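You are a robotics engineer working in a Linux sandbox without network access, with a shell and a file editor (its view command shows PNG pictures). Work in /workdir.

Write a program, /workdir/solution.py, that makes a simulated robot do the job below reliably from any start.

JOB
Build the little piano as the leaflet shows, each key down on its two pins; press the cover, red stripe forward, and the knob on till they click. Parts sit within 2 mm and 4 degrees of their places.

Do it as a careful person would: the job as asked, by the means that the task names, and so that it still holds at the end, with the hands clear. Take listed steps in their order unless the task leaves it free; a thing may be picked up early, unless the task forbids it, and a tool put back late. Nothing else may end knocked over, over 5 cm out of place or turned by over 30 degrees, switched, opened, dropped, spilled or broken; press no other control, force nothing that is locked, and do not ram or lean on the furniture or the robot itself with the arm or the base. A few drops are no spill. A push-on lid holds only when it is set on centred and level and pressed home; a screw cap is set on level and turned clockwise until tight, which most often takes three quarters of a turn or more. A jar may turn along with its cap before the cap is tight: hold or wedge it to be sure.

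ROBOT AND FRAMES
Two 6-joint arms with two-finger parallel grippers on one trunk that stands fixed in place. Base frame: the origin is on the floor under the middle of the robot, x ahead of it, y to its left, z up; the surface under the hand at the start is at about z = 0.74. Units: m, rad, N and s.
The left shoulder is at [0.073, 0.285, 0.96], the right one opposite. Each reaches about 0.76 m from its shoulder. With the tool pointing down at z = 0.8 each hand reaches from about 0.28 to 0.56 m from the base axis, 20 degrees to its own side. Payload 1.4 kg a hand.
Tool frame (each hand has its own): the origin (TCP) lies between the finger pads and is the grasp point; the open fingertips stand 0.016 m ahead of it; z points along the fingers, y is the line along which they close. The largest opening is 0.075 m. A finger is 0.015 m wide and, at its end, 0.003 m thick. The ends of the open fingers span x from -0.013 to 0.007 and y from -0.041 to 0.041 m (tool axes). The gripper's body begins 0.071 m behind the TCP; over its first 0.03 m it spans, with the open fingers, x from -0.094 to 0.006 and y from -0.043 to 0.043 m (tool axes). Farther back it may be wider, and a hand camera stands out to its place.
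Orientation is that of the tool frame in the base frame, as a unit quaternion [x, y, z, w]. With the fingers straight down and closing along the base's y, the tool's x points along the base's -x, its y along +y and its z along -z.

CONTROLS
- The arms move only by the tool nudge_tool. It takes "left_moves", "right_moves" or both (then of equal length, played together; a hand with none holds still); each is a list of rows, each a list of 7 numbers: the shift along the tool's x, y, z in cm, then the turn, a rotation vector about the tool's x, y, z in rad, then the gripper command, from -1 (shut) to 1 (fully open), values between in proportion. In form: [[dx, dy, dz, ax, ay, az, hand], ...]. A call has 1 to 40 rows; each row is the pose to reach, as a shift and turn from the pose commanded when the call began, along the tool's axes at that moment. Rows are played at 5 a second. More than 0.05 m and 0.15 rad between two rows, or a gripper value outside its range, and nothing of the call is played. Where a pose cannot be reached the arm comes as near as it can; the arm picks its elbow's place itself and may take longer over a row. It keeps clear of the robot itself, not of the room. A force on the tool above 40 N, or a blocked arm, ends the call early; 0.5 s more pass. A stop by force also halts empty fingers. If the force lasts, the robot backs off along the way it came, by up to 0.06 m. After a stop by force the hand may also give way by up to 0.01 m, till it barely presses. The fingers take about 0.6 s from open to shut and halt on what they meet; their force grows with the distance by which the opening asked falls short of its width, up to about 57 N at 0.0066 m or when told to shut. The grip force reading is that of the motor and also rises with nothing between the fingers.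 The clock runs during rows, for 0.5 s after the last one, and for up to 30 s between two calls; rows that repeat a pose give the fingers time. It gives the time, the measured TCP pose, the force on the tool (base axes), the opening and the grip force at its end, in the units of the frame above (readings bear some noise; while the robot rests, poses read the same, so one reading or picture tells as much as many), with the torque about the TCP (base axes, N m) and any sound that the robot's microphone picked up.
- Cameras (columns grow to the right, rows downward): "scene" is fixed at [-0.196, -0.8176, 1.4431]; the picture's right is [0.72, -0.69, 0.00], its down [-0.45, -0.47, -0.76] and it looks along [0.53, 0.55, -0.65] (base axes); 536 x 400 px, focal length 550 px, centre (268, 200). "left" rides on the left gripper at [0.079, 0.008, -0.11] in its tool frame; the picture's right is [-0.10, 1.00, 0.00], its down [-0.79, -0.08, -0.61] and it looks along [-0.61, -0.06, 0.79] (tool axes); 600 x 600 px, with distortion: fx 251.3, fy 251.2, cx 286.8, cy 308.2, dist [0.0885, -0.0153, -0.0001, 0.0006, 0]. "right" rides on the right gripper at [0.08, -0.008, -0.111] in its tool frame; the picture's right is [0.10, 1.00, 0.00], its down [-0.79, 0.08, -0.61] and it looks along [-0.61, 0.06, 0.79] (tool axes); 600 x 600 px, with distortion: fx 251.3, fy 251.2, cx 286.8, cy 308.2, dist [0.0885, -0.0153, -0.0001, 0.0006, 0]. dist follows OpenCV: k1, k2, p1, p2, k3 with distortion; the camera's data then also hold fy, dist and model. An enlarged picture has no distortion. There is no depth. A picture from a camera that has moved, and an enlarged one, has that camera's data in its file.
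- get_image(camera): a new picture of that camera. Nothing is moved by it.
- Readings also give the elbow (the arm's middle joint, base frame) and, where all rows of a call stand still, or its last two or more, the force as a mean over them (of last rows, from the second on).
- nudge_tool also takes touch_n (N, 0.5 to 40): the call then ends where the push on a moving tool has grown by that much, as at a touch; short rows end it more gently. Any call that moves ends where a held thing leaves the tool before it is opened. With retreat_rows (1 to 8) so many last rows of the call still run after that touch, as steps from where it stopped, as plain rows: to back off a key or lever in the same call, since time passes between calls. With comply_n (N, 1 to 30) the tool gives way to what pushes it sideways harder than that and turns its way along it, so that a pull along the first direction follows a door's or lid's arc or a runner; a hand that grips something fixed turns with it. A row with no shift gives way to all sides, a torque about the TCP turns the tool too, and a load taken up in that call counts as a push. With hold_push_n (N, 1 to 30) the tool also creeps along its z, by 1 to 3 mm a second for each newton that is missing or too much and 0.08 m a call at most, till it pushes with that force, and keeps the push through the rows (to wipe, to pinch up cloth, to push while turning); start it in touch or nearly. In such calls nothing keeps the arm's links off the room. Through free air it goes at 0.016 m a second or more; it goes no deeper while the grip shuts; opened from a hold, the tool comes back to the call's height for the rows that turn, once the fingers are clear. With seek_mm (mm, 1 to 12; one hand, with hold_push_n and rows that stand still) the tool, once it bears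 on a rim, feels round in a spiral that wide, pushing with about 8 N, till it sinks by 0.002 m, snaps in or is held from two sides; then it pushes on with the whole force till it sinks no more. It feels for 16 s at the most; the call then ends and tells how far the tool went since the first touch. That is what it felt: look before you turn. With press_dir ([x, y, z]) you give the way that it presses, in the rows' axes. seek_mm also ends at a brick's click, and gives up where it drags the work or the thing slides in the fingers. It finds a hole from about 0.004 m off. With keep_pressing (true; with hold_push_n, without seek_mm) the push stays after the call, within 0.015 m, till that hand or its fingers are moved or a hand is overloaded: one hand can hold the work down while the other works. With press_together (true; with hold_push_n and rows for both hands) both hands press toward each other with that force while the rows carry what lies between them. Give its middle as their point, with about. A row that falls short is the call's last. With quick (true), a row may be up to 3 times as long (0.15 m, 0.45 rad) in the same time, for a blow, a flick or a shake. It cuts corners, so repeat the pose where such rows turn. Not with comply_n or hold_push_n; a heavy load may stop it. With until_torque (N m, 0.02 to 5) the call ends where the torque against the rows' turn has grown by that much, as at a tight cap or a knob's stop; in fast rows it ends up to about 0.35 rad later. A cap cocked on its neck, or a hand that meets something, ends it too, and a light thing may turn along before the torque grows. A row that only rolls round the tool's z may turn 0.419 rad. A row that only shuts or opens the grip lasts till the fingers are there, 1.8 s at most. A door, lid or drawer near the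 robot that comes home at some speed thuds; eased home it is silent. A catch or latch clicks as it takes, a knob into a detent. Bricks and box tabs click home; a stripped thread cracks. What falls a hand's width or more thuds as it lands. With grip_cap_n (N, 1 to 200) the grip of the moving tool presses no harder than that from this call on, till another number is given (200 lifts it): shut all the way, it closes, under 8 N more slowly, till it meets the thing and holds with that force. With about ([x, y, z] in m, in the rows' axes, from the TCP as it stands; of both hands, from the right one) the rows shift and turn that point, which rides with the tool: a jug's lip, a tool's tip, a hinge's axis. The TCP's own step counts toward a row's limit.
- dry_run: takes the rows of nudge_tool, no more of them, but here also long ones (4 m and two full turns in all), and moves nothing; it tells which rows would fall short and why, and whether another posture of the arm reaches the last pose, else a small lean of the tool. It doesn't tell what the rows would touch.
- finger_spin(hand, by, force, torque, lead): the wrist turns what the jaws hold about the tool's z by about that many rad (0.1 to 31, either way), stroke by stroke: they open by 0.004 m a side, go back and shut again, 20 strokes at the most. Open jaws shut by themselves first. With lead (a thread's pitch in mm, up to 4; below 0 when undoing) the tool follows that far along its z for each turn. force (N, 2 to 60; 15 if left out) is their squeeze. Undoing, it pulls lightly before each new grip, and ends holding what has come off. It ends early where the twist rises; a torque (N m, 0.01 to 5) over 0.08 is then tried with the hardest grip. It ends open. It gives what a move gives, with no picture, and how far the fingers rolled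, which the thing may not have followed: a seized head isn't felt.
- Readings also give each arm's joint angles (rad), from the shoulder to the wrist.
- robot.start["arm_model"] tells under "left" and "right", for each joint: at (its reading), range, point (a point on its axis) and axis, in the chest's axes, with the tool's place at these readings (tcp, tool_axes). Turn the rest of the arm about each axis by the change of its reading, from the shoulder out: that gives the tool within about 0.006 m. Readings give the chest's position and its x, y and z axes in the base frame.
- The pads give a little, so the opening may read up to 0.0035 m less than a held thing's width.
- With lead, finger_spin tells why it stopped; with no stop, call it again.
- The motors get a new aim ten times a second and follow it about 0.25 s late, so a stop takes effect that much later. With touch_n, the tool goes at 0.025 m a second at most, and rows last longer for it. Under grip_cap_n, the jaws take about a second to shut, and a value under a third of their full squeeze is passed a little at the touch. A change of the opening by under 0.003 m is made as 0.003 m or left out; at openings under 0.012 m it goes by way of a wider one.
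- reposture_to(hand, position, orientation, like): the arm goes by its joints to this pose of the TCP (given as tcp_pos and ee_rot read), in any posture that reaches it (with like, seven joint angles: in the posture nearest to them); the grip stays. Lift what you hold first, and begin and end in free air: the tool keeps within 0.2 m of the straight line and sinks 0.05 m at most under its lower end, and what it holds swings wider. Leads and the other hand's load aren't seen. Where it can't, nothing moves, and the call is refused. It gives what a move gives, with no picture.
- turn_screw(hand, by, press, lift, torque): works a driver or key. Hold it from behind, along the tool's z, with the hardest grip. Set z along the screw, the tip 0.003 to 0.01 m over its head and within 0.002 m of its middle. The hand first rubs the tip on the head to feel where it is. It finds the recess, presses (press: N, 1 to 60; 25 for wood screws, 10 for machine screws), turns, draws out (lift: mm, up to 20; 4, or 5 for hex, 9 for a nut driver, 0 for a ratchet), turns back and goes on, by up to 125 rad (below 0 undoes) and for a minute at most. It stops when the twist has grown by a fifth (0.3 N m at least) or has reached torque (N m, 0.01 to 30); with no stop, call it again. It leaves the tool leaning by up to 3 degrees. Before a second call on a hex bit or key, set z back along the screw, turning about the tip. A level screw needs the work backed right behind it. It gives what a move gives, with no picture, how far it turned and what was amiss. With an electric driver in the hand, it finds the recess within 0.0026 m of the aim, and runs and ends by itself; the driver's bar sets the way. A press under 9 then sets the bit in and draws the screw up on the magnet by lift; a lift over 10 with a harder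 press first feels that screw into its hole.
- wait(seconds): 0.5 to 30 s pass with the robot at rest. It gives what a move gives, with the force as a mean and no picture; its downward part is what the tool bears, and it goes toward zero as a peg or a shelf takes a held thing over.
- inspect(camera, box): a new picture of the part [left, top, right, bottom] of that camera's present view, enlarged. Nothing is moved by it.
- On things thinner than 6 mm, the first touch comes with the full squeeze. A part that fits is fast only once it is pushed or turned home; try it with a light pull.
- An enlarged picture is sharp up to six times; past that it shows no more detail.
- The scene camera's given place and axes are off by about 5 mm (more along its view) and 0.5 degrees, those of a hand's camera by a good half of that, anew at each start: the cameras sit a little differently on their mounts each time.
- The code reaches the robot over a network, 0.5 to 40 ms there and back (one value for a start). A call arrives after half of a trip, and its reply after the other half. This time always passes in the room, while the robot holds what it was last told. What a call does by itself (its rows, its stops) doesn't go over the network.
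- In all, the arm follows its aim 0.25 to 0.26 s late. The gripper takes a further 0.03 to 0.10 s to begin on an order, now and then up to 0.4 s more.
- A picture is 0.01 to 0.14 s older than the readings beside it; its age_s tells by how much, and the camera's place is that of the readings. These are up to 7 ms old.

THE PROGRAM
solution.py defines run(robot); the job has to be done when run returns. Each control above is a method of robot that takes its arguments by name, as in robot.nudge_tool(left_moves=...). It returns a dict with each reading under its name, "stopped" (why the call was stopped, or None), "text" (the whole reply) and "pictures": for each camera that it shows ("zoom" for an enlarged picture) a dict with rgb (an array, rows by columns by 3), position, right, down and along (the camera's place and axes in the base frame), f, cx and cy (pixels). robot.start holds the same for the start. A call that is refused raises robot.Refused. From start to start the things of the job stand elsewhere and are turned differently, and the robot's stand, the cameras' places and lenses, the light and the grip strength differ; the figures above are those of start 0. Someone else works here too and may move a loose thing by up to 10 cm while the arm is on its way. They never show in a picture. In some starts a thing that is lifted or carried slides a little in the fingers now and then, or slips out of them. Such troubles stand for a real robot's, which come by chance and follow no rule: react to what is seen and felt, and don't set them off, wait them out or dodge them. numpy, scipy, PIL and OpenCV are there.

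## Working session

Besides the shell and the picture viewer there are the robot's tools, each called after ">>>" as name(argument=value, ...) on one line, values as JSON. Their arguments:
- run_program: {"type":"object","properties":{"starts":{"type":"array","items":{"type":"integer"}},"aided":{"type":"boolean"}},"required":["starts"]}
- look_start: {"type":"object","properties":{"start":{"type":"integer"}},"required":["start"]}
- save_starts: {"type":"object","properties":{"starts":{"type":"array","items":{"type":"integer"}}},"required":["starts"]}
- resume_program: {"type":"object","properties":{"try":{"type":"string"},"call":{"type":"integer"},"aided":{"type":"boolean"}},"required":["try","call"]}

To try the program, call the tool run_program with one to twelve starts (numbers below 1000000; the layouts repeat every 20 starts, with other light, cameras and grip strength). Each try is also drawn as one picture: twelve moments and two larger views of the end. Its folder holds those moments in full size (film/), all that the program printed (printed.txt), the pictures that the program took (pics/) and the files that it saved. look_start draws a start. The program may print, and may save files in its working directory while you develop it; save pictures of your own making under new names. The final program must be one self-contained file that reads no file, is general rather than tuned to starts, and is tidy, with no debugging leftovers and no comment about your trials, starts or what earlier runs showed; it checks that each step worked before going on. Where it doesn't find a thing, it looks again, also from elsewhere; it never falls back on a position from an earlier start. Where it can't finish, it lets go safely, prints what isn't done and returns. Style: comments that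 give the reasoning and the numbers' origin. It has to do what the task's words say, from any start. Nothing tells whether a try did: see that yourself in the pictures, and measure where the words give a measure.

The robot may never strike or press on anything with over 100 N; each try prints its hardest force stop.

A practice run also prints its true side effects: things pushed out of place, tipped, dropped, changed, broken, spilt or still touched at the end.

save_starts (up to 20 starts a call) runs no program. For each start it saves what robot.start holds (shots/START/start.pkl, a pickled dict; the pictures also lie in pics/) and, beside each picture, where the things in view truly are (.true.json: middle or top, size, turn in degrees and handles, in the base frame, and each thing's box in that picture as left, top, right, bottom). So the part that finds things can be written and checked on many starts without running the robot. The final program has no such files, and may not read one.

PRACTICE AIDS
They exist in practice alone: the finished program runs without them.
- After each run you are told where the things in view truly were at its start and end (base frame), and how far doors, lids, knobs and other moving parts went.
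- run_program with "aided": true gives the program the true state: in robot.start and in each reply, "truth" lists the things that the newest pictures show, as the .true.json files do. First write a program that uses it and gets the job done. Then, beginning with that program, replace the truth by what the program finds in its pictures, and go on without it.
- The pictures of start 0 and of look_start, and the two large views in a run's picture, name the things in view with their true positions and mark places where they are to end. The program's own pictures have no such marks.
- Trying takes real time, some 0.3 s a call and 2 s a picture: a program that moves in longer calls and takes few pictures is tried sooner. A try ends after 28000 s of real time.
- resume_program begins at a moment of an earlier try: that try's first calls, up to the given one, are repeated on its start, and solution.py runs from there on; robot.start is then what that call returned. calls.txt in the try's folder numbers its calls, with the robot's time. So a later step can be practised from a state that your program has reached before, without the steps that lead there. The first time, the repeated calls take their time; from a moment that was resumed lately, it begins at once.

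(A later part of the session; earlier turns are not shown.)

```bash
cd /workdir; cat src/a_geom.py src/d_things.py src/e_arm.py
```

```text
import math
from contextlib import suppress
from itertools import product, takewhile

import cv2
import numpy as np
from scipy.optimize import least_squares
from scipy.spatial import ConvexHull, cKDTree
from scipy.spatial.transform import Rotation

# ----------------------------------------------------------------------------------------
# Poses: 4 x 4 matrices, millimetres and radians
# ----------------------------------------------------------------------------------------

DEG = math.pi / 180


def pose(rotation=np.eye(3), position=(0, 0, 0)):
    T = np.eye(4)
    T[:3, :3], T[:3, 3] = rotation, position
    return T


def shift(x=0., y=0., z=0.):
    return pose(position=(x, y, z))


def turn(x=0., y=0., z=0.):
    return pose(cv2.Rodrigues(np.array([x, y, z], float))[0])


def twist(v):
    """The pose for a shift v[:3] and a rotation vector v[3:]."""
    return shift(*v[:3]) @ turn(*v[3:])


def untwist(T):
    return np.r_[T[:3, 3], Rotation.from_matrix(T[:3, :3]).as_rotvec()]


def inv(T):
    return pose(T[:3, :3].T, -T[:3, :3].T @ T[:3, 3])


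def apply(T, points):
    return np.asarray(points, float) @ T[:3, :3].T + T[:3, 3]


def unit(v):
    v = np.asarray(v, float)
    return v / np.maximum(np.linalg.norm(v, axis=-1, keepdims=True), 1e-12)


def flat(x, y, z, yaw):
    return shift(x, y, z) @ turn(z=yaw)


def yaw_of(T):
    return math.atan2(T[1, 0] - T[0, 1], T[0, 0] + T[1, 1])


def tilt_of(T):
    return math.acos(min(1., max(-1., T[2, 2])))


def wrap(angle):
    return (angle + math.pi) % (2 * math.pi) - math.pi


def blend(A, B, t):
    return A @ twist(t * untwist(inv(A) @ B))


import time, pickle  #D
KEPT, CLOCK = [], time.time()  #D
np.set_printoptions(precision=1, suppress=True, linewidth=200)  #D
def log(*a): open('log.txt', 'a').write('%4d ' % (time.time() - CLOCK) + ' '.join('%.2f' % x if isinstance(x, float) else str(x) for x in a) + '\n')  #D
def keep(tag, view, pictures, *a): KEPT.append((tag, view.camera, view.arm.mount, view.arm.width, [{**p.__dict__, 'rgb': cv2.imencode('.jpg', p.rgb.astype(np.uint8), [1, 97, cv2.IMWRITE_JPEG_SAMPLING_FACTOR, cv2.IMWRITE_JPEG_SAMPLING_FACTOR_444])[1]} for p in pictures], *a))  #D
def brief(T): v = untwist(T); return np.r_[v[:3], np.degrees(v[3:])]  #D
# ----------------------------------------------------------------------------------------
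# The things. Their measures were taken from close-ups with the hand cameras.
# ----------------------------------------------------------------------------------------

LEVEL = 744.                # the trays' floors and the bed on its feet are 4 mm above the table
RIM = 7.                    # how far a tray's rim reaches up into a key that is wedged on it


def bed_shape():
    """The origin lies on its underside, below the middle of the key row; y points to the rear."""
    bed = Shape(4.)
    for block in ((-139.8, -95, -90.8, 92, 0, 35), (95, 107.8, -90.8, 92, 0, 35),       # cheeks
                  (-131, 103, 80, 92, 0, 35), (-131, 103, -90.8, 87, 0, 14)):           # back wall, floor
        bed.add(box(*(np.array(block) + [2, -2] * 3)), BLUE, rounded=2.)
    bed.add(box(-94, 94, -76, -18, 13, 15.3), FELT, edges="top")
    bed.add(box(-94, 94, 52, 75, 13, 15.3), FELT, edges="top")
    bed.add(box(-94, 94, -8, 40, 13, 14.5), BOARD, edges="top")
    for k in range(8):
        bed.add(drum((k - 3.5) * 23.5, -83, 4, 13, 14.1, 8), NOTE + k % 7, edges="top")
    return bed


def finger_shape(side):
    """A finger with its pad at y = 0; side is 1 or -1. Levels: z, far x, pad's y, back's y."""
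    levels = [np.array([(x, side * y, z) for x in (far, 6) for y in (pad, back)])
              for z, far, pad, back in ((16, -4.4, 0, 2.8), (8.7, -11.7, 0, 4.2), (-10.8, -28.3, 0.6, 7.6),
                                        (-40, -49.6, 2, 19.8), (-60, -62, 2, 28))]
    finger = Shape(1.)
    for i in range(4):
        finger.add(np.vstack(levels[i:i + 2]), GRIPPER, edges="all" if i < 3 else "none")
    return finger


FINGERS = finger_shape(1), finger_shape(-1)
PALM = (Shape(1.).add(box(-94, 7, -66, 66, -85, -59), GRIPPER, edges="none")
        .add(box(-94, 13, -45, 45, -200, -85), GRIPPER, edges="none"))


def gripper(opening):
    return [(FINGERS[0], shift(y=opening / 2)), (FINGERS[1], shift(y=-opening / 2)), (PALM, np.eye(4))]


PITCH = 23.5                # of the white keys. C to E share their rear width by fifths, F to B by sevenths.
HEAD_X = (np.arange(8) - 3.5) * PITCH
FIFTH, SEVENTH = 3 * PITCH / 5, 4 * PITCH / 7
TAIL_X = np.r_[-4 * PITCH + FIFTH * np.array([0.5, 2.5, 4.5]),
               -PITCH + SEVENTH * np.array([0.5, 2.5, 4.5, 6.5]), HEAD_X[7]]
TAIL_WIDTH = np.array([FIFTH] * 3 + [SEVENTH] * 4 + [PITCH])
SHARP_X = np.r_[-4 * PITCH + FIFTH * np.array([1.5, 3.5]), -PITCH + SEVENTH * np.array([1.5, 3.5, 5.5])]


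KEY_LEVEL, KEY_HEIGHT, CHEEK_TOP = 15.3, 16., 35.       # the keys rest on felt
REAR_PIN, FRONT_PIN, SHARP_PIN = 64., -60., -26.        # the pins' y
LABEL_Y = -74.2
REAR_TIP, FRONT_TIP, PEG_TIP, SHAFT_TIP = 36., 26.7, 44., 46.


class Part:
    """A kind of loose part. Its frame has the origin on its underside, and y toward the rear.

    holes: x and y of each hole, and how far its pin stands above the part's seat.
    hold: the point between the fingertips when it is gripped; width: its width there.
    beside: the top of what lies under the fingers at its seat, in the bed's frame.
    """

    def __init__(self, name, shape, holes, hold, width, beside):
        self.name, self.shape, self.hold, self.width, self.beside = name, shape, np.array(hold, float), width, beside
        self.holes, self.pins = np.array(holes) * [1, 1, 0], np.array(holes)[:, 2]
        self.body = [(shape, np.eye(4))]
        self.low, self.high = shape.corners.min(0), shape.corners.max(0)
        self.middle, self.size = (self.low + self.high) / 2, self.high - self.low
        self.round = len(holes) == 1
        self.long_axis = np.eye(3)[0 if self.size[0] > 100 else 1]
        self.outline = np.array([(x, y, 0) for x in np.linspace(self.low[0], self.high[0], 2 + int(self.size[0] / 15))
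                                 for y in np.linspace(self.low[1], self.high[1], 2 + int(self.size[1] / 15))])


def white_key(k, name):
    """The origin lies on the tail's middle line. Neighbours are 1.1 mm apart."""
    head, tail, x = (PITCH - 1.1) / 2, (TAIL_WIDTH[k] - 1.1) / 2, HEAD_X[k] - TAIL_X[k]
    top = KEY_HEIGHT
    shape = Shape(2.5).add(box(x - head, x + head, -88, -40.3, 0, top), WHITE)
    shape.add(box(-tail, tail, -41, 77, 0, top), WHITE)
    shape.add(drum(x, LABEL_Y, 8, top - 1, top + 0.05, 16), NOTE + k % 7, edges="top")
    shape.add(drum(0, REAR_PIN, 2.15, top - 1, top + 0.05, 8), BLACK, edges="top")
    holes = [(0, REAR_PIN, REAR_TIP - KEY_LEVEL), (x, FRONT_PIN, FRONT_TIP - KEY_LEVEL)]
    # C, F and top C go in beside a cheek or a tail, which leaves no room for a finger: they are
    # held near the top, so that the pins have hold of them before they are let go.
    beside = {0: CHEEK_TOP, 3: KEY_LEVEL + top, 7: CHEEK_TOP}.get(k, KEY_LEVEL)
    return Part(name, shape, holes, (0, 5, 9.5 if beside > KEY_LEVEL else 5), 2 * tail, beside)


def sharp_key():
    cap = np.vstack([box(-6, 6, -38.9, 46.8, 16, 16)[::2], box(-4.65, 4.65, -33.6, 46.8, 27.6, 27.6)[::2]])
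    shape = Shape(2.).add(box(-6.1, 6.1, -39, 76.8, 0, KEY_HEIGHT), GLOSS).add(cap, CAP)
    shape.add(drum(0, REAR_PIN, 2.3, KEY_HEIGHT - 1, KEY_HEIGHT + 0.05, 20), BLACK, edges="top")
    holes = [(0, REAR_PIN, REAR_TIP - KEY_LEVEL), (0, SHARP_PIN, FRONT_TIP - KEY_LEVEL)]
    return Part("sharp", shape, holes, (0, 14, 10), 12., KEY_LEVEL + KEY_HEIGHT)


def key_cover():
    shape = Shape(3.).add(box(-108.5, 108.5, -19.7, 19.7, 0, 20.3), BLUE)
    shape.add(box(-104.8, 104.8, -19.3, -13.3, 19, 20.35), STRIPE, edges="top")
    holes = [(x, 0, PEG_TIP - CHEEK_TOP) for x in (-101.5, 101.5)]
    return Part("cover", shape, holes, (0, 0, 10), 40., KEY_LEVEL + 27.5)


def volume_knob():
    rings = np.vstack([drum(0, 0, 11.75, 0, 0, 20)[::2], drum(0, 0, 11., 16.9, 16.9, 20)[::2]])
    return Part("knob", Shape(1.5).add(rings, ORANGE), [(0, 0, SHAFT_TIP - CHEEK_TOP)], (0, 0, 6), 22.5, CHEEK_TOP)


BED, BED_MIDDLE = bed_shape(), np.array([-16., 0, 0])
BED_OUTLINE = np.array([(x, y, 0) for x in np.linspace(-140, 108, 18) for y in np.linspace(-91, 92, 14)])
WHITES = [white_key(k, name) for k, name in enumerate(["C", "D", "E", "F", "G", "A", "B", "top C"])]
SHARP, COVER, KNOB = sharp_key(), key_cover(), volume_knob()
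SHARP_PROFILE = np.array([(0, -39, 0), (0, -39, 16), (0, -33.6, 27.6), (0, 46.8, 27.6), (0, 76.8, 16)])
# The leaflet's order: each part with its seat in the bed's frame.
STEPS = ([(key, shift(x, 0, KEY_LEVEL)) for key, x in zip(WHITES, TAIL_X)]
         + [(SHARP, shift(x, 0, KEY_LEVEL)) for x in SHARP_X]
         + [(COVER, shift(0, 72, CHEEK_TOP)), (KNOB, shift(-117.6, -18, CHEEK_TOP))])


# ----------------------------------------------------------------------------------------
# The arms
# ----------------------------------------------------------------------------------------

# Link lengths and joint ranges as robot.start["arm_model"] gives them. Both arms are counted
# alike here: joint 1 is the bearing of the arm's plane, joint 6 is 0 with the camera inward.
SHOULDER_OUT, UPPER_ARM, FOREARM, ELBOW_OUT, WRIST = 20., 264., 245., 60.1, 74.
HAND = (43.8, 0., 166.3)
LOW = np.array([-2.5, -1.53, 0.04, -1.53, -1.53, -2.05])
HIGH = np.array([2.5, 2.05, 3.05, 1.53, 1.53, 2.05])
FORE = math.hypot(FOREARM, ELBOW_OUT)
# The hand cameras' design places in the tool frame.
MOUNT = {"left": twist([80.05, 7.8, -111.5, -28.45 * DEG, -31.38 * DEG, 91.75 * DEG]),
         "right": twist([80.05, -7.8, -111.5, -30.58 * DEG, -27.75 * DEG, 81.07 * DEG])}
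FULL_OPENING = 75.
CLEAR_HEIGHT = LEVEL + 100      # for the TCP: a held part then passes 15 mm over the finished piano
# How far each joint's command can move before the joint follows (rad), from its lag in slow moves.
DEAD_BAND = np.array([8, 24, 12, 12, 11, 11]) * 1e-3
SIDEWAYS = np.array([1, 0, 0, 0, -1, 1])        # joints that a lift does not move; so signed, they cancel
# The robot keeps these outmost points of a hand off its platform and its shoulder's column.
# Points and limits were fitted to the answers of dry_run, and hold within about 15 mm.
HAND_HULL = np.array([(x, side * y, z) for x, y, z in ((-108, 52, -56), (-16, 74, -89), (103, 0, -119), (0, 35, 5))
                      for side in (-1, 1)])
PLATFORM_FRONT, PLATFORM_TOP, COLUMN_RADIUS, COLUMN_TOP = 150., 870., 43., 1046.


class Slipped(Exception):
    """The held part has left the fingers."""


class Arm:
    def __init__(self, robot, side):
        self.robot, self.side = robot, side
        start, model = robot.start, robot.start["arm_model"][side]
        chest = 1000 * np.array(start["chest position"])
        self.base = chest + 1000 * np.array([*model["point"][0][:2], model["point"][1][2]])
        self.offsets = np.zeros(6)          # true joint angles less the motors' readings
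        self.mount = MOUNT[side].copy()
        self.sag = np.zeros(6)              # what the commands need beyond the dead bands
        self.grip = 1.
        self.part = self.grasp = None       # what it holds, and the tool's pose in that part's frame
        self.clicks, self.halted = 0, False
        self.note(start)
        self.command = self.read.copy()

    # -- kinematics

    def forward(self, q):
        return (shift(*self.base) @ turn(z=q[0]) @ shift(SHOULDER_OUT) @ turn(y=q[1])
                @ shift(z=UPPER_ARM) @ turn(y=q[2]) @ shift(-ELBOW_OUT, 0, FOREARM) @ turn(y=q[3])
                @ shift(z=WRIST) @ turn(x=-q[4]) @ turn(z=q[5]) @ shift(*HAND))

    def solve(self, T):
        """Joint angles (elbow up) for a tool pose, and the shoulder's distance from joint 4."""
        x, z = T[:3, 0], T[:3, 2]
        wrist = T[:3, 3] - HAND[0] * x - HAND[2] * z - self.base
        q1 = math.atan2(wrist[1], wrist[0])
        c, s = math.cos(q1), math.sin(q1)
        lean = math.atan2(c * z[0] + s * z[1], z[2]) % (2 * math.pi)
        out = math.hypot(wrist[0], wrist[1]) - WRIST * math.sin(lean) - SHOULDER_OUT
        up = wrist[2] - WRIST * math.cos(lean)
        span = math.hypot(out, up)
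        L = min(max(span, 20.), UPPER_ARM + FORE - 1e-3)
        q2 = math.atan2(out, up) - math.acos((UPPER_ARM ** 2 + L * L - FORE ** 2) / (2 * UPPER_ARM * L))
        q3 = (math.acos((L * L - UPPER_ARM ** 2 - FORE ** 2) / (2 * UPPER_ARM * FORE))
              + math.atan2(ELBOW_OUT, FOREARM))
        q5 = math.asin(min(1., max(-1., c * z[1] - s * z[0])))
        u = (c * math.cos(lean), s * math.cos(lean), -math.sin(lean))
        y = T[:3, 1]
        q6 = math.atan2(-(y[0] * u[0] + y[1] * u[1] + y[2] * u[2]), x[0] * u[0] + x[1] * u[1] + x[2] * u[2])
        return np.array([q1, q2, q3, lean - q2 - q3, q5, q6]), span

    def joints(self, T):
        """The motor angles that truly bring the tool to T."""
        return self.solve(T)[0] - self.offsets

    def clearance(self, T):
        """The gap between the hand at T and the robot's own body."""
        x, y, z = apply(T, HAND_HULL).T
        column = np.maximum(np.hypot(x - self.base[0], y - self.base[1]) - COLUMN_RADIUS, z - COLUMN_TOP)
        return min(column.min(), np.maximum(x - PLATFORM_FRONT, z - PLATFORM_TOP).min())

    def margin(self, T):
        """How much room the arm has to spare at T: 1 is plenty, below 0 is out of reach."""
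        q, span = self.solve(T)
        q = q - self.offsets
        return min((510 - span) / 45, (min((q - LOW).min(), (HIGH - q).min()) - 0.06) / 0.2, (self.clearance(T) + 20) / 45)

    def viewpoint(self, point, distance, roll=0., slant=0., least_lean=0.):
        """A pose within reach that has point in the middle of the picture's free half.

        The tool leans outward as little as it can; roll turns the picture and slant looks from
        one side. None if there is no such pose.
        """
        bearing = math.atan2(point[1] - self.base[1], point[0] - self.base[0])
        sight = self.mount[:3, 3] + distance * unit([-0.25, 0, 1])
        for lean in np.arange(least_lean, 1., 0.07):
            T = (flat(*point, bearing) @ turn(y=math.pi - lean) @ turn(x=slant) @ turn(z=roll)
                 @ shift(*-sight))
            if self.margin(T) > 0.3:
                return T
        return None

    # -- readings

    def note(self, reply):
        side = self.side
        self.read = pose(Rotation.from_quat(reply[side + "_ee_rot"]).as_matrix(),
                         1000 * np.array(reply[side + "_tcp_pos"]))
        self.q = self.solve(self.read)[0]
        self.width = 1000 * reply[side + "_grip_width"]
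        self.reply = reply
        return reply

    @property
    def tool(self):
        return self.forward(self.q + self.offsets)

    @property
    def camera(self):
        return self.tool @ self.mount

    @property
    def load(self):
        return [(self.part.shape, self.tool @ inv(self.grasp))] if self.part else []

    def picture(self):
        return Picture(self.robot.get_image(camera=self.side)["pictures"][self.side])

    def enlarged(self, box):
        reply = self.robot.inspect(camera=self.side, box=[int(v) for v in box])
        return Picture(reply["pictures"]["zoom"])

    # -- moves

    def play(self, path, **options):
        """Runs through a list of motor angles; steps too long for one row are divided."""
        poses, q0 = [self.command], self.solve(self.command)[0]
        for q in np.clip(path, LOW, HIGH):
            step = untwist(inv(poses[-1]) @ self.forward(q))
            rows = math.ceil(max(np.linalg.norm(step[:3]) / 44, np.linalg.norm(step[3:]) / 0.135, 0.5))
            poses += [self.forward(q0 + (q - q0) * (i + 1) / rows) for i in range(rows)]
            q0 = q
        for i in range(1, len(poses), 40):
            rows = [[*map(float, untwist(inv(self.command) @ T) * [.1, .1, .1, 1, 1, 1]), self.grip]
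                    for T in poses[i:i + 40]]
            reply = self.note(self.robot.nudge_tool(**{self.side + "_moves": rows}, **options))
            self.command = poses[i:i + 40][-1]
            if 'short' in reply['text'] or reply['stopped'] or reply.get('heard'): log('PLAY', self.side, reply['stopped'], reply.get('heard'), self.width, [l for l in reply['text'].split('\n') if not l.startswith(('left_', 'right_', 'chest'))], self.q, {k: v for k, v in reply.items() if not k.startswith(('left_', 'right_', 'chest', 'text', 'pic'))})  #D
            self.clicks += "snap" in str(reply.get("heard")) or "click" in str(reply.get("heard"))
            self.halted = bool(reply["stopped"]) or "out of reach" in reply["text"]
            if self.halted or "hold_push_n" in options:
                self.resume()
            if self.part and self.width < self.part.width - 5:      # the pads give by 3.5 mm at most
                raise Slipped
            if self.halted:
                break

    def move(self, T, step=40.):
        """Goes to T by the joints, but never below the straight line; step is a row's length."""
        q0, q1 = self.solve(self.command)[0], self.joints(T)
        A, B = self.forward(q0), self.forward(q1)
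        rows = math.ceil(max(1.1 * np.linalg.norm(B[:3, 3] - A[:3, 3]) / step,
                             np.abs(q1 - q0).max() / 0.11, 1))
        path = []
        for t in np.arange(1, rows + 1) / rows:
            P = self.forward(q0 + t * (q1 - q0))
            P[2, 3] = max(P[2, 3], A[2, 3] + t * (B[2, 3] - A[2, 3]))
            path.append(self.solve(P)[0])
        self.play(path + [q1])

    def land(self, T, rise=14.):
        """Comes down onto T from a little above it.

        The joints stick and slip, so that small corrections fail. Arriving slowly, each joint
        from the same side every time, brings the tool within about a millimetre, and what is
        left over is learnt for the next landing.
        """
        q = self.joints(T)
        up = self.joints(shift(z=rise) @ T) - q
        side = np.where(SIDEWAYS, SIDEWAYS, np.sign(up))
        way = side * np.maximum(np.abs(up), 0.014)
        end = q + self.sag - side * DEAD_BAND
        path = [end + way + 2 * side * DEAD_BAND] * 3
        path += [end + way * np.where(SIDEWAYS, max(0, 1.5 * t - 0.5), t) for t in np.linspace(1, 0, 13)]
        self.play(path + [end])
        if not self.halted:
            self.sag = np.clip(self.sag + 0.6 * (q - self.q), -0.03, 0.03)

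    def settle(self, T, points, tolerance, tries=5):
        """Lands on T until the readings put the tool's points within tolerance (sideways, in height)."""
        for _ in range(tries):
            self.land(T)
            errors = apply(self.tool, points) - apply(T, points)
            log('   land', errors.ravel(), self.sag * 1e3, round(self.solve(T)[1]))  #D
            near = np.linalg.norm(errors[:, :2], axis=1).max() < tolerance[0] and abs(errors[:, 2].mean()) < tolerance[1]
            if near or self.halted:
                break

    def glide(self, T, step=2.):
        """Goes straight on to T; each joint that has to move is led by its dead band."""
        q, start = self.joints(T), self.tool
        moving = np.abs(q - self.q) > 0.003
        held, lead = self.solve(self.command)[0], self.sag + np.sign(q - self.q) * DEAD_BAND
        way = untwist(inv(start) @ T)
        rows = math.ceil(max(2, np.linalg.norm(way[:3]) / step, np.linalg.norm(way[3:]) / 0.025))
        path = [np.where(moving, self.joints(blend(start, T, i / rows)) + lead, held) for i in range(rows + 1)]
        self.play(path + path[-1:])

    def jaws(self, opening):
        self.grip = float(np.clip(2 * opening / FULL_OPENING - 1, -1, 1))
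        self.play([self.solve(self.command)[0]] * 4)

    def press(self, force):
        """Pushes straight down with force for four seconds."""
        down = [float(v) for v in -self.tool[2, :3]]
        self.play([self.solve(self.command)[0]] * 20, hold_push_n=force, press_dir=down)

    def resume(self):
        """Makes the command known again after a stop or a press has changed it."""
        reply = self.robot.reposture_to(
            hand=self.side, position=[float(v) for v in self.read[:3, 3] / 1000],
            orientation=[float(v) for v in Rotation.from_matrix(self.read[:3, :3]).as_quat()],
            like=[float(v) for v in self.reply[self.side + "_joint angles"]])
        self.command = self.read.copy()
        self.note(reply)


def downward(x, y, z, heading=0., pitch=0.):
    """A tool pose with the fingers down and the camera behind them, seen along heading.

    Pitch leans the fingers away from the camera's side.
    """
    return flat(x, y, z, heading) @ turn(y=math.pi) @ turn(y=-pitch)
```

```bash
cd /workdir; cat src/g_bench.py src/h_plan.py src/j_run.py src/y_dev.py src/z_run.py
```

```text
# ----------------------------------------------------------------------------------------
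# Learning the robot's errors and where things lie
# ----------------------------------------------------------------------------------------

class Stuck(Exception):
    """The job cannot go on."""


class Bench:
    """The two arms and what is known of the table."""

    def __init__(self, robot):
        self.arms = [Arm(robot, "left"), Arm(robot, "right")]
        self.bed = None                     # its pose in the base frame
        self.piano = [(BED, np.eye(4))]     # the bed and the parts that are on it
        self.loose = []                     # sightings
        self.floors = []                    # outlines that are known to lie within a tray
        self.near, self.far = 0., math.inf  # x of the table's edge, and x beyond which the leaflet may stand

    @property
    def obstacles(self):
        return [(shape, self.bed @ P) for shape, P in self.piano]

    # -- getting about

    def rise(self, arm, height):
        """Lifts the tool straight up to height, or as far as it can go."""
        T = arm.tool
        lifts = [dz for dz in np.linspace(height - T[2, 3], 0, 6) if dz > 3 and arm.margin(shift(z=dz) @ T) > 0]
        if lifts:
            arm.move(shift(z=lifts[0]) @ T, 20.)

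    def park(self, arm):
        rest = downward(260, math.copysign(430, arm.base[1]), 980)
        if np.linalg.norm(arm.tool[:3, 3] - rest[:3, 3]) > 50:
            self.rise(arm, CLEAR_HEIGHT)
            arm.move(rest)

    def go(self, arm, T):
        """Brings arm to T, over everything on the table, with the other arm out of the way."""
        self.park(self.arms[arm is self.arms[0]])
        if np.linalg.norm((arm.tool - T)[:2, 3]) > 25:
            self.rise(arm, CLEAR_HEIGHT)
        arm.move(T)

    def look_at(self, point, distance=350., roll=0., slant=0., least_lean=0., arms=None):
        """A view of point from the nearer arm that can give one, or None."""
        for arm in sorted(arms or self.arms, key=lambda arm: np.linalg.norm(arm.base[:2] - point[:2])):
            T = arm.viewpoint((*point[:2], LEVEL + 10), distance, roll, slant, least_lean)
            if T is not None:
                self.go(arm, T)
                return View(arm)
        return None

    # -- the bed

    def seek_bed(self):
        """Looks for the bed where it was last, and then all over the room between the arms."""
        points = [(400, -30), (330, -150), (330, 100), (480, -150), (480, 100)]
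        if self.bed is not None:
            points.insert(0, self.bed[:2, 3])
        for roll in (0., 0.7):
            for point in points:
                view = self.look_at(np.array(point), roll=roll)
                fit = view and view.find_bed(self.piano, point, 200, view.arm.load)
                if fit:
                    self.bed = fit.pose
                    return
        raise Stuck("the key bed is not to be found")

    def fit_fingers(self, arm, close_ups):
        """The camera's true place on the hand, from the fingers' outlines. It is off by some mm."""
        guess, body = inv(MOUNT[arm.side]), gripper(arm.width)
        fits = [Fit(close_ups, body[:2], guess, [3, 3, 3, .005, .005, .005], [(PALM, guess)], (7, 5, 3, 2, 2),
                    MOUNT[arm.side][:3, 3], guess @ shift(dx, dy)) for dx in (-5, 0, 5) for dy in (-2, 2)]
        fit = max(fits, key=lambda fit: fit.shares.sum())
        log('fingers', arm.side, fit.shares * 100, brief(MOUNT[arm.side] @ fit.pose))  #D
        return inv(fit.pose)

    def bed_views(self, arm):
        """Motor angles with the bed's pose in the camera, from postures that differ in every joint."""
        views, close_ups = [], []
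        for distance, roll, slant, lean in ((330, 0, 0, 0), (260, 0.8, 0.25, 0), (260, -0.8, -0.25, 0),
                                            (300, 0, 0, 0.5), (230, -1.2, 0, 0), (230, 1.2, 0, 0)):
            middle = apply(self.bed, BED_MIDDLE)
            view = self.look_at(middle, distance, roll, slant, lean, [arm])
            fit = view and view.find_bed(self.piano, middle, 130)
            if fit:
                views.append((arm.q.copy(), fit.seen))
                self.bed = fit.pose
            if view and len(close_ups) < 4:
                close_ups.append(arm.enlarged((190, 230, 390, 430)))
            log('bed view', arm.side, fit and fit.score)  #D
        return views, self.fit_fingers(arm, close_ups)

    def calibrate(self):
        """Finds each joint's offset, such that all views of the bed agree on one level pose.

        The readings are up to 6 degrees off; afterwards the views agree within about a millimetre.
        If they do not, the bed has been moved in between, and they are taken again.
        """
        for _ in range(3):
            self.seek_bed()
            views, mounts = zip(*[self.bed_views(arm) for arm in self.arms])
            if min(map(len, views)) < 4:
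                continue

            def mount(x, k):        # the fingers tell the turn less well than the place
                return mounts[k] @ shift(z=150) @ twist(x[10 + 12 * k:16 + 12 * k]) @ shift(z=-150)

            def misfits(x):
                bed = inv(flat(x[0], x[1], LEVEL + x[3], x[2]))
                return np.array([untwist(bed @ arm.forward(q + x[4 + 12 * k:10 + 12 * k]) @ mount(x, k) @ seen)
                                 for k, arm in enumerate(self.arms) for q, seen in views[k]])

            spread = np.r_[1., ([0.04] * 6 + [0.5] * 3 + [0.006] * 3) * 2]
            x = least_squares(lambda x: np.r_[x[3:] / spread, (misfits(x) / [1.2, 1.2, 1, .004, .004, .004]).ravel()],
                              np.r_[self.bed[:2, 3], yaw_of(self.bed), np.zeros(25)], loss="soft_l1", x_scale="jac").x
            errors = np.linalg.norm(misfits(x)[:, :3], axis=1)
            log('calibrated', errors, x[3], x[4:10] * 1e3, x[16:22] * 1e3)  #D
            if np.sort(errors)[-2] < 4.5:
                for k, arm in enumerate(self.arms):
                    arm.offsets, arm.mount = x[4 + 12 * k:10 + 12 * k], mount(x, k)
                self.bed = flat(x[0], x[1], LEVEL + x[3], x[2])
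                return
        raise Stuck("the views of the key bed do not agree")

    # -- the loose parts

    def enter(self, seen):
        """Notes a sighting. One at the same place from another view confirms it."""
        for old in self.loose:
            if old.part is seen.part and np.linalg.norm(old.middle - seen.middle) < 8:
                self.loose.remove(old)
                seen.views += old.views
                if seen.part is SHARP:
                    seen.lead += math.copysign(old.lead, old.pose[:3, 1] @ seen.pose[:3, 1])
                    if seen.lead < 0:
                        seen.pose, seen.lead = old.pose, -seen.lead
                break
        self.loose.append(seen)

    def sightings(self, part):
        """Those seen from two places, which no picture on the leaflet can be; the surest first."""
        return sorted((seen for seen in self.loose if seen.part is part and seen.views > 1),
                      key=lambda seen: -seen.views - seen.score)

    def missing(self, parts):
        return [part for part in set(parts) if len(self.sightings(part)) < parts.count(part)]

    def survey(self, point, wanted, **viewpoint):
        view = self.look_at(np.array(point), **viewpoint)
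        if view:
            found = view.loose_parts(point, 210, wanted, self.obstacles)
            log('survey', np.array(point), viewpoint, *['%s%d/%d' % (s.part.name, 100 * s.score, 100 * s.lead) for s in found])  #D
            keep('survey', view, [view.picture], point)  #D
            for seen in found:
                self.enter(seen)

    def seek(self, parts, points):
        """Looks over points, then from other sides and at the rest of the table, till parts are found."""
        y = self.bed[1, 3]
        table = [(x, y + dy) for dy in (-300, 300, 0, -450, 450) for x in (320, 480)]
        rounds = [(points, {}), (points, dict(roll=1.2, distance=320.)), (points, dict(roll=-1.2, distance=320.)),
                  (table, dict(distance=300.)), (table, dict(roll=0.7, slant=0.2)), (table, dict(roll=-0.7, slant=-0.2))]
        for places, viewpoint in rounds:
            for point in places:
                if self.missing(parts):
                    self.survey(point, self.missing(parts), **viewpoint)
            for seen in [seen for seen in self.loose if seen.views == 1]:
                if seen in self.loose and seen.part in self.missing(parts):
                    self.survey(seen.middle[:2], self.missing(parts), **{**viewpoint, "distance": 280.})
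        return not self.missing(parts)

    def take_stock(self):
        """Finds all parts. The trays lie about 0.3 m to either side of the bed."""
        x, y, _ = apply(self.bed, BED_MIDDLE)
        parts = [part for part, _ in STEPS]
        if not self.seek(parts, [(x + dx, y + dy) for dy in (290, -300) for dx in (-50, 50)]):
            raise Stuck("not found: " + ", ".join(part.name for part in self.missing(parts)))
        self.loose = [seen for part in set(parts) for seen in self.sightings(part)[:parts.count(part)]]
        points = np.vstack([seen.outline for seen in self.loose])
        self.floors = [ConvexHull(side) for side in (points[points[:, 1] > y], points[points[:, 1] < y]) if len(side)]
        self.near = min(apply(self.bed, BED.corners)[:, 0].min(), points[:, 0].min() - 25)
        self.far = max([x + 180] + [seen.middle[0] + 45 for seen in self.loose])

# ----------------------------------------------------------------------------------------
# Choosing grasps, and a place for the bed
# ----------------------------------------------------------------------------------------

FINGERTIP = 16.
HOVER = 55.                 # from this far above a grasp the camera sees the whole part
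PITCHES = np.array([0, 10, -10, 20, -20, 28]) * DEG
SLANTS = np.array([0, 6, -6, 11, -11, 16, -16]) * DEG
REGRASP_COST = 6.
# Corners of the hand's bulk in the tool frame: fingers' backs, body and camera.
BULK = np.array([(x, side * y, z) for x, y, z in ((-60, 50, -60), (6, 50, -60), (-94, 43, -71), (105, 30, -100))
                 for side in (-1, 1)])


def grasp_pose(hold, heading, pitch, slant=0.):
    """The tool's pose with its fingertips at hold. Pitch leans it along heading, slant across."""
    return flat(*hold, heading) @ turn(x=slant) @ turn(y=math.pi - pitch) @ shift(z=-FINGERTIP)


def grasp_on(part, backward, pitch, slant=0.):
    """The fingers close across the part, and the camera rides over one end of it.

    A key is put in with the camera over its front. The cover is held off its middle, which
    brings its near end into the picture.
    """
    heading = math.atan2(part.long_axis[1], part.long_axis[0]) + math.pi * backward
    hold = part.hold - (18 * part.long_axis * (-1) ** backward if part is COVER else 0)
    return grasp_pose(hold, heading, pitch, slant)


class Way:
    """A way to pick a part up."""

    def __init__(self, cost, arm, seen, backward, pitch, slant, spin):
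        self.cost, self.arm, self.seen, self.slant, self.spin = cost, arm, seen, slant, spin
        self.grasp = grasp_on(seen.part, backward, pitch)
        self.approach = grasp_on(seen.part, backward, pitch, slant)
        self.note = '%s back%d pitch%d slant%d cost%.1f' % (arm.side, backward, round(pitch / DEG), round(slant / DEG), cost)  #D

    @property
    def pick(self):
        """The tool's pose. The knob has no front, so its own turn is left out."""
        T = self.seen.pose
        return (flat(*T[:3, 3], self.spin) if self.seen.part.round else T) @ self.approach


class Planner(Bench):
    def strain(self, arm, T):
        """A cost for working at T and just above it; infinite if that is out of reach."""
        # The leaflet stands behind the farthest things, and leans back by a quarter of its height.
        bulk = apply(T, BULK)
        if (bulk[:, 0] > self.far + 0.25 * (bulk[:, 2] - LEVEL)).any():
            return math.inf
        margin = arm.margin(T)
        if margin > 0.1:
            margin = min(margin, arm.margin(shift(z=HOVER) @ T) + 0.1)
        return max(0., 0.8 - margin) ** 2 * 2 if margin > 0.1 else math.inf

    def ways_to_pick(self, seen, any_end=False):
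        part, ways = seen.part, []
        for arm in self.arms:
            if np.linalg.norm((seen.middle - arm.base)[:2]) > 720:
                continue
            bearing = math.atan2(*(seen.middle - arm.base)[1::-1])
            for backward in (0, 1) if any_end or part is COVER else (0,):
                for pitch in PITCHES:
                    options = []
                    for slant in SLANTS:
                        way = Way((pitch / 0.3) ** 2 + (slant / 0.2) ** 2, arm, seen, backward, pitch, slant, bearing - 90 * DEG)
                        if all(way.cost < other.cost for other in options):
                            way.cost += self.strain(arm, way.pick)
                            options.append(way)
                    ways += [way for way in sorted(options, key=lambda way: way.cost)[:1] if way.cost < math.inf]
        return sorted(ways, key=lambda way: way.cost)

    def best_way(self, ways, target):
        """The cheapest of ways that also reaches target with the part, as (cost, way)."""
        best = math.inf, None
        for way in ways:
            if way.cost >= best[0]:
                break
            T = target @ way.grasp
            stretch = max(0., way.arm.solve(shift(z=20) @ T)[1] - 470)      # a nearly straight arm lands badly
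            cost = way.cost + self.strain(way.arm, T) + (stretch / 17) ** 2
            if cost < best[0]:
                best = cost, way
        return best

    def placeable(self, part, target):
        return any(self.strain(arm, target @ grasp_on(part, backward, pitch)) < math.inf
                   for pitch in PITCHES for arm in self.arms for backward in range(1 + (part is COVER)))

    def finger_room(self, seen):
        """The gap beside a part where it is gripped, up to 30 mm."""
        part, gaps = seen.part, [30.]
        across = np.abs(np.cross(part.long_axis, (0, 0, 1)))
        for other in self.loose:
            if other is not seen and other.views > 1:
                points = apply(inv(seen.pose) @ other.pose, other.part.outline) - part.hold
                gaps += list(np.abs(points[np.abs(points @ part.long_axis) < 35] @ across) - part.width / 2)
        return min(gaps)

    def spots(self, seen):
        """Places on the trays' floors where a part could be set down, 18 mm clear of all else."""
        part = seen.part
        taken = cKDTree(np.vstack([other.outline for other in self.loose if other is not seen and other.views > 1]
                                  + [apply(self.bed, BED_OUTLINE)[:, :2]]))
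        for floor in self.floors:
            xs, ys = (np.arange(low + 10, high, 25) for low, high in zip(floor.min_bound, floor.max_bound))
            for x, y, yaw in product(xs, ys, np.arange(1 if part.round else 12) * 30 * DEG):
                spot = Sighting(part, flat(x, y, LEVEL, yaw) @ shift(-part.middle[0], -part.middle[1]), 1.)
                points = spot.outline
                if ((points @ floor.equations[:, :2].T + floor.equations[:, 2]).max() < 5
                        and taken.query(points)[0].min() > 18):
                    yield spot

    def best_detour(self, seen, target):
        """For a part that no grasp brings to target: a way to pick it up, and a spot from which one does."""
        ways, best = self.ways_to_pick(seen, any_end=True), (math.inf, None, None)
        for spot in self.spots(seen):
            cost, way = self.best_way(ways, spot.pose)
            cost += 0.002 * np.linalg.norm(spot.middle - seen.middle)
            if cost < best[0]:
                best = min(best, (cost + self.best_way(self.ways_to_pick(spot), target)[0], way, spot),
                           key=lambda option: option[0])
        return best[1:]

    def crowding(self, bed):
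        """How far the bed at this pose would push into the trays, which end 20 mm beyond the parts."""
        points = apply(inv(bed), np.vstack([apply(seen.pose, seen.part.outline) for seen in self.loose if seen.views > 1]))
        gaps = np.maximum(BED.corners.min(0) - points, points - BED.corners.max(0))[:, :2].max(1)
        return max(0., 22 - gaps.min())

    def bed_costs(self, steps):
        """A function that tells how hard steps would be with the bed at a given pose."""
        spare = {part: self.sightings(part) for part, _ in steps}
        picks = [(part, seat, self.ways_to_pick(spare[part].pop(0))) for part, seat in steps]

        def cost(bed):
            total = 0.
            for part, seat, ways in picks:
                direct = self.best_way(ways, bed @ seat)[0]
                total += min(direct, REGRASP_COST) if direct < math.inf or self.placeable(part, bed @ seat) else 100
            return total
        return cost

    def best_bed_pose(self, cost):
        """Where to put the bed: facing the robot, and no nearer to the table's edge than things lie now."""
        middle = apply(self.bed, BED_MIDDLE)
        options = []
        for yaw in np.arange(-120, -59, 10) * DEG:
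            nearest = self.near - apply(turn(z=yaw), BED.corners - BED_MIDDLE)[:, 0].min() + 10
            for x in np.arange(max(nearest, 280), max(nearest, middle[0]) + 20, 30):
                for y in middle[1] + np.array([0, -20, 20, -40, 40]):
                    T = flat(x, y, self.bed[2, 3], yaw) @ shift(*-BED_MIDDLE)
                    effort = 0.1 * self.crowding(T) + 0.003 * np.linalg.norm(middle[:2] - (x, y)) + (yaw + 90 * DEG) ** 2
                    options.append((effort, T))
        best = math.inf, None
        for effort, T in sorted(options, key=lambda option: option[0]):
            if effort < min(best[0], 4):
                best = min(best, (effort + cost(T), T), key=lambda option: option[0])
        return best


def run(robot):
    worker = Worker(robot)
    try:
        worker.calibrate()
        worker.take_stock()
        worker.place_bed()
        for part, seat in STEPS:
            worker.add(part, seat)
        print("The piano is built.")
    except (Stuck, robot.Refused) as trouble:
        left = [part.name for part, _ in STEPS[len(worker.piano) - 1:]]
        print("Stopped: %s. Not put on: %s." % (trouble, ", ".join(left)))
    with suppress(robot.Refused):
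        worker.withdraw()
import io, os  #D
class Counted:  #D
    def __init__(self, robot, calls=0): self.robot, self.calls = robot, calls  #D
    def __getattr__(self, name):  #D
        f = getattr(self.robot, name)  #D
        if name in ('start', 'Refused'): return f  #D
        def call(**k): self.calls += 1; return f(**k)  #D
        return call  #D
SHARED = [BED, *WHITES, SHARP, COVER, KNOB] + [p.shape for p in (*WHITES, SHARP, COVER, KNOB)]  #D
class Saver(pickle.Pickler):  #D
    def persistent_id(self, o): return 'robot' if isinstance(o, Counted) else next((i for i, s in enumerate(SHARED) if s is o), None)  #D
def checkpoint(w, tag):  #D
    robot = w.arms[0].robot  #D
    state = {**w.__dict__, 'arms': [{**a.__dict__, 'reply': {k: v for k, v in a.reply.items() if k != 'pictures'}} for a in w.arms], 'loose': [s.__dict__ for s in w.loose]}  #D
    with open('state_%d.pkl' % robot.calls, 'wb') as f: Saver(f).dump((robot.calls, state))  #D
    log('CHECKPOINT', robot.calls, tag)  #D
def restore(cls, robot, data):  #D
    u = pickle.Unpickler(io.BytesIO(data)); u.persistent_load = lambda i: robot if i == 'robot' else SHARED[i]  #D
    robot.calls, state = u.load()  #D
    def make(c, d): o = c.__new__(c); o.__dict__.update(d); return o  #D
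    return make(cls, {**state, 'arms': [make(Arm, {'clicks': 0, **a}) for a in state['arms']], 'loose': [make(Sighting, {'rim': 0., 'prised': 0, **s}) for s in state['loose']]})  #D
STATE, LAST = None, 15  #D
def run(robot):
    robot = Counted(robot)
    worker = restore(Worker, robot, STATE) if STATE else Worker(robot)
    try:
        try:
            if worker.bed is None:
                worker.calibrate()
                worker.take_stock()
                checkpoint(worker, 'stock')
            if len(worker.piano) == 1:
                worker.place_bed()
            for part, seat in STEPS[len(worker.piano) - 1:LAST]:
                checkpoint(worker, part.name)
                worker.add(part, seat)
            print('built')
        except Stuck as e:
            print(e, len(worker.piano) - 1)
            log('STUCK', e)
        worker.withdraw()
    finally:
        pickle.dump(KEPT, open('kept.pkl', 'wb'))
```

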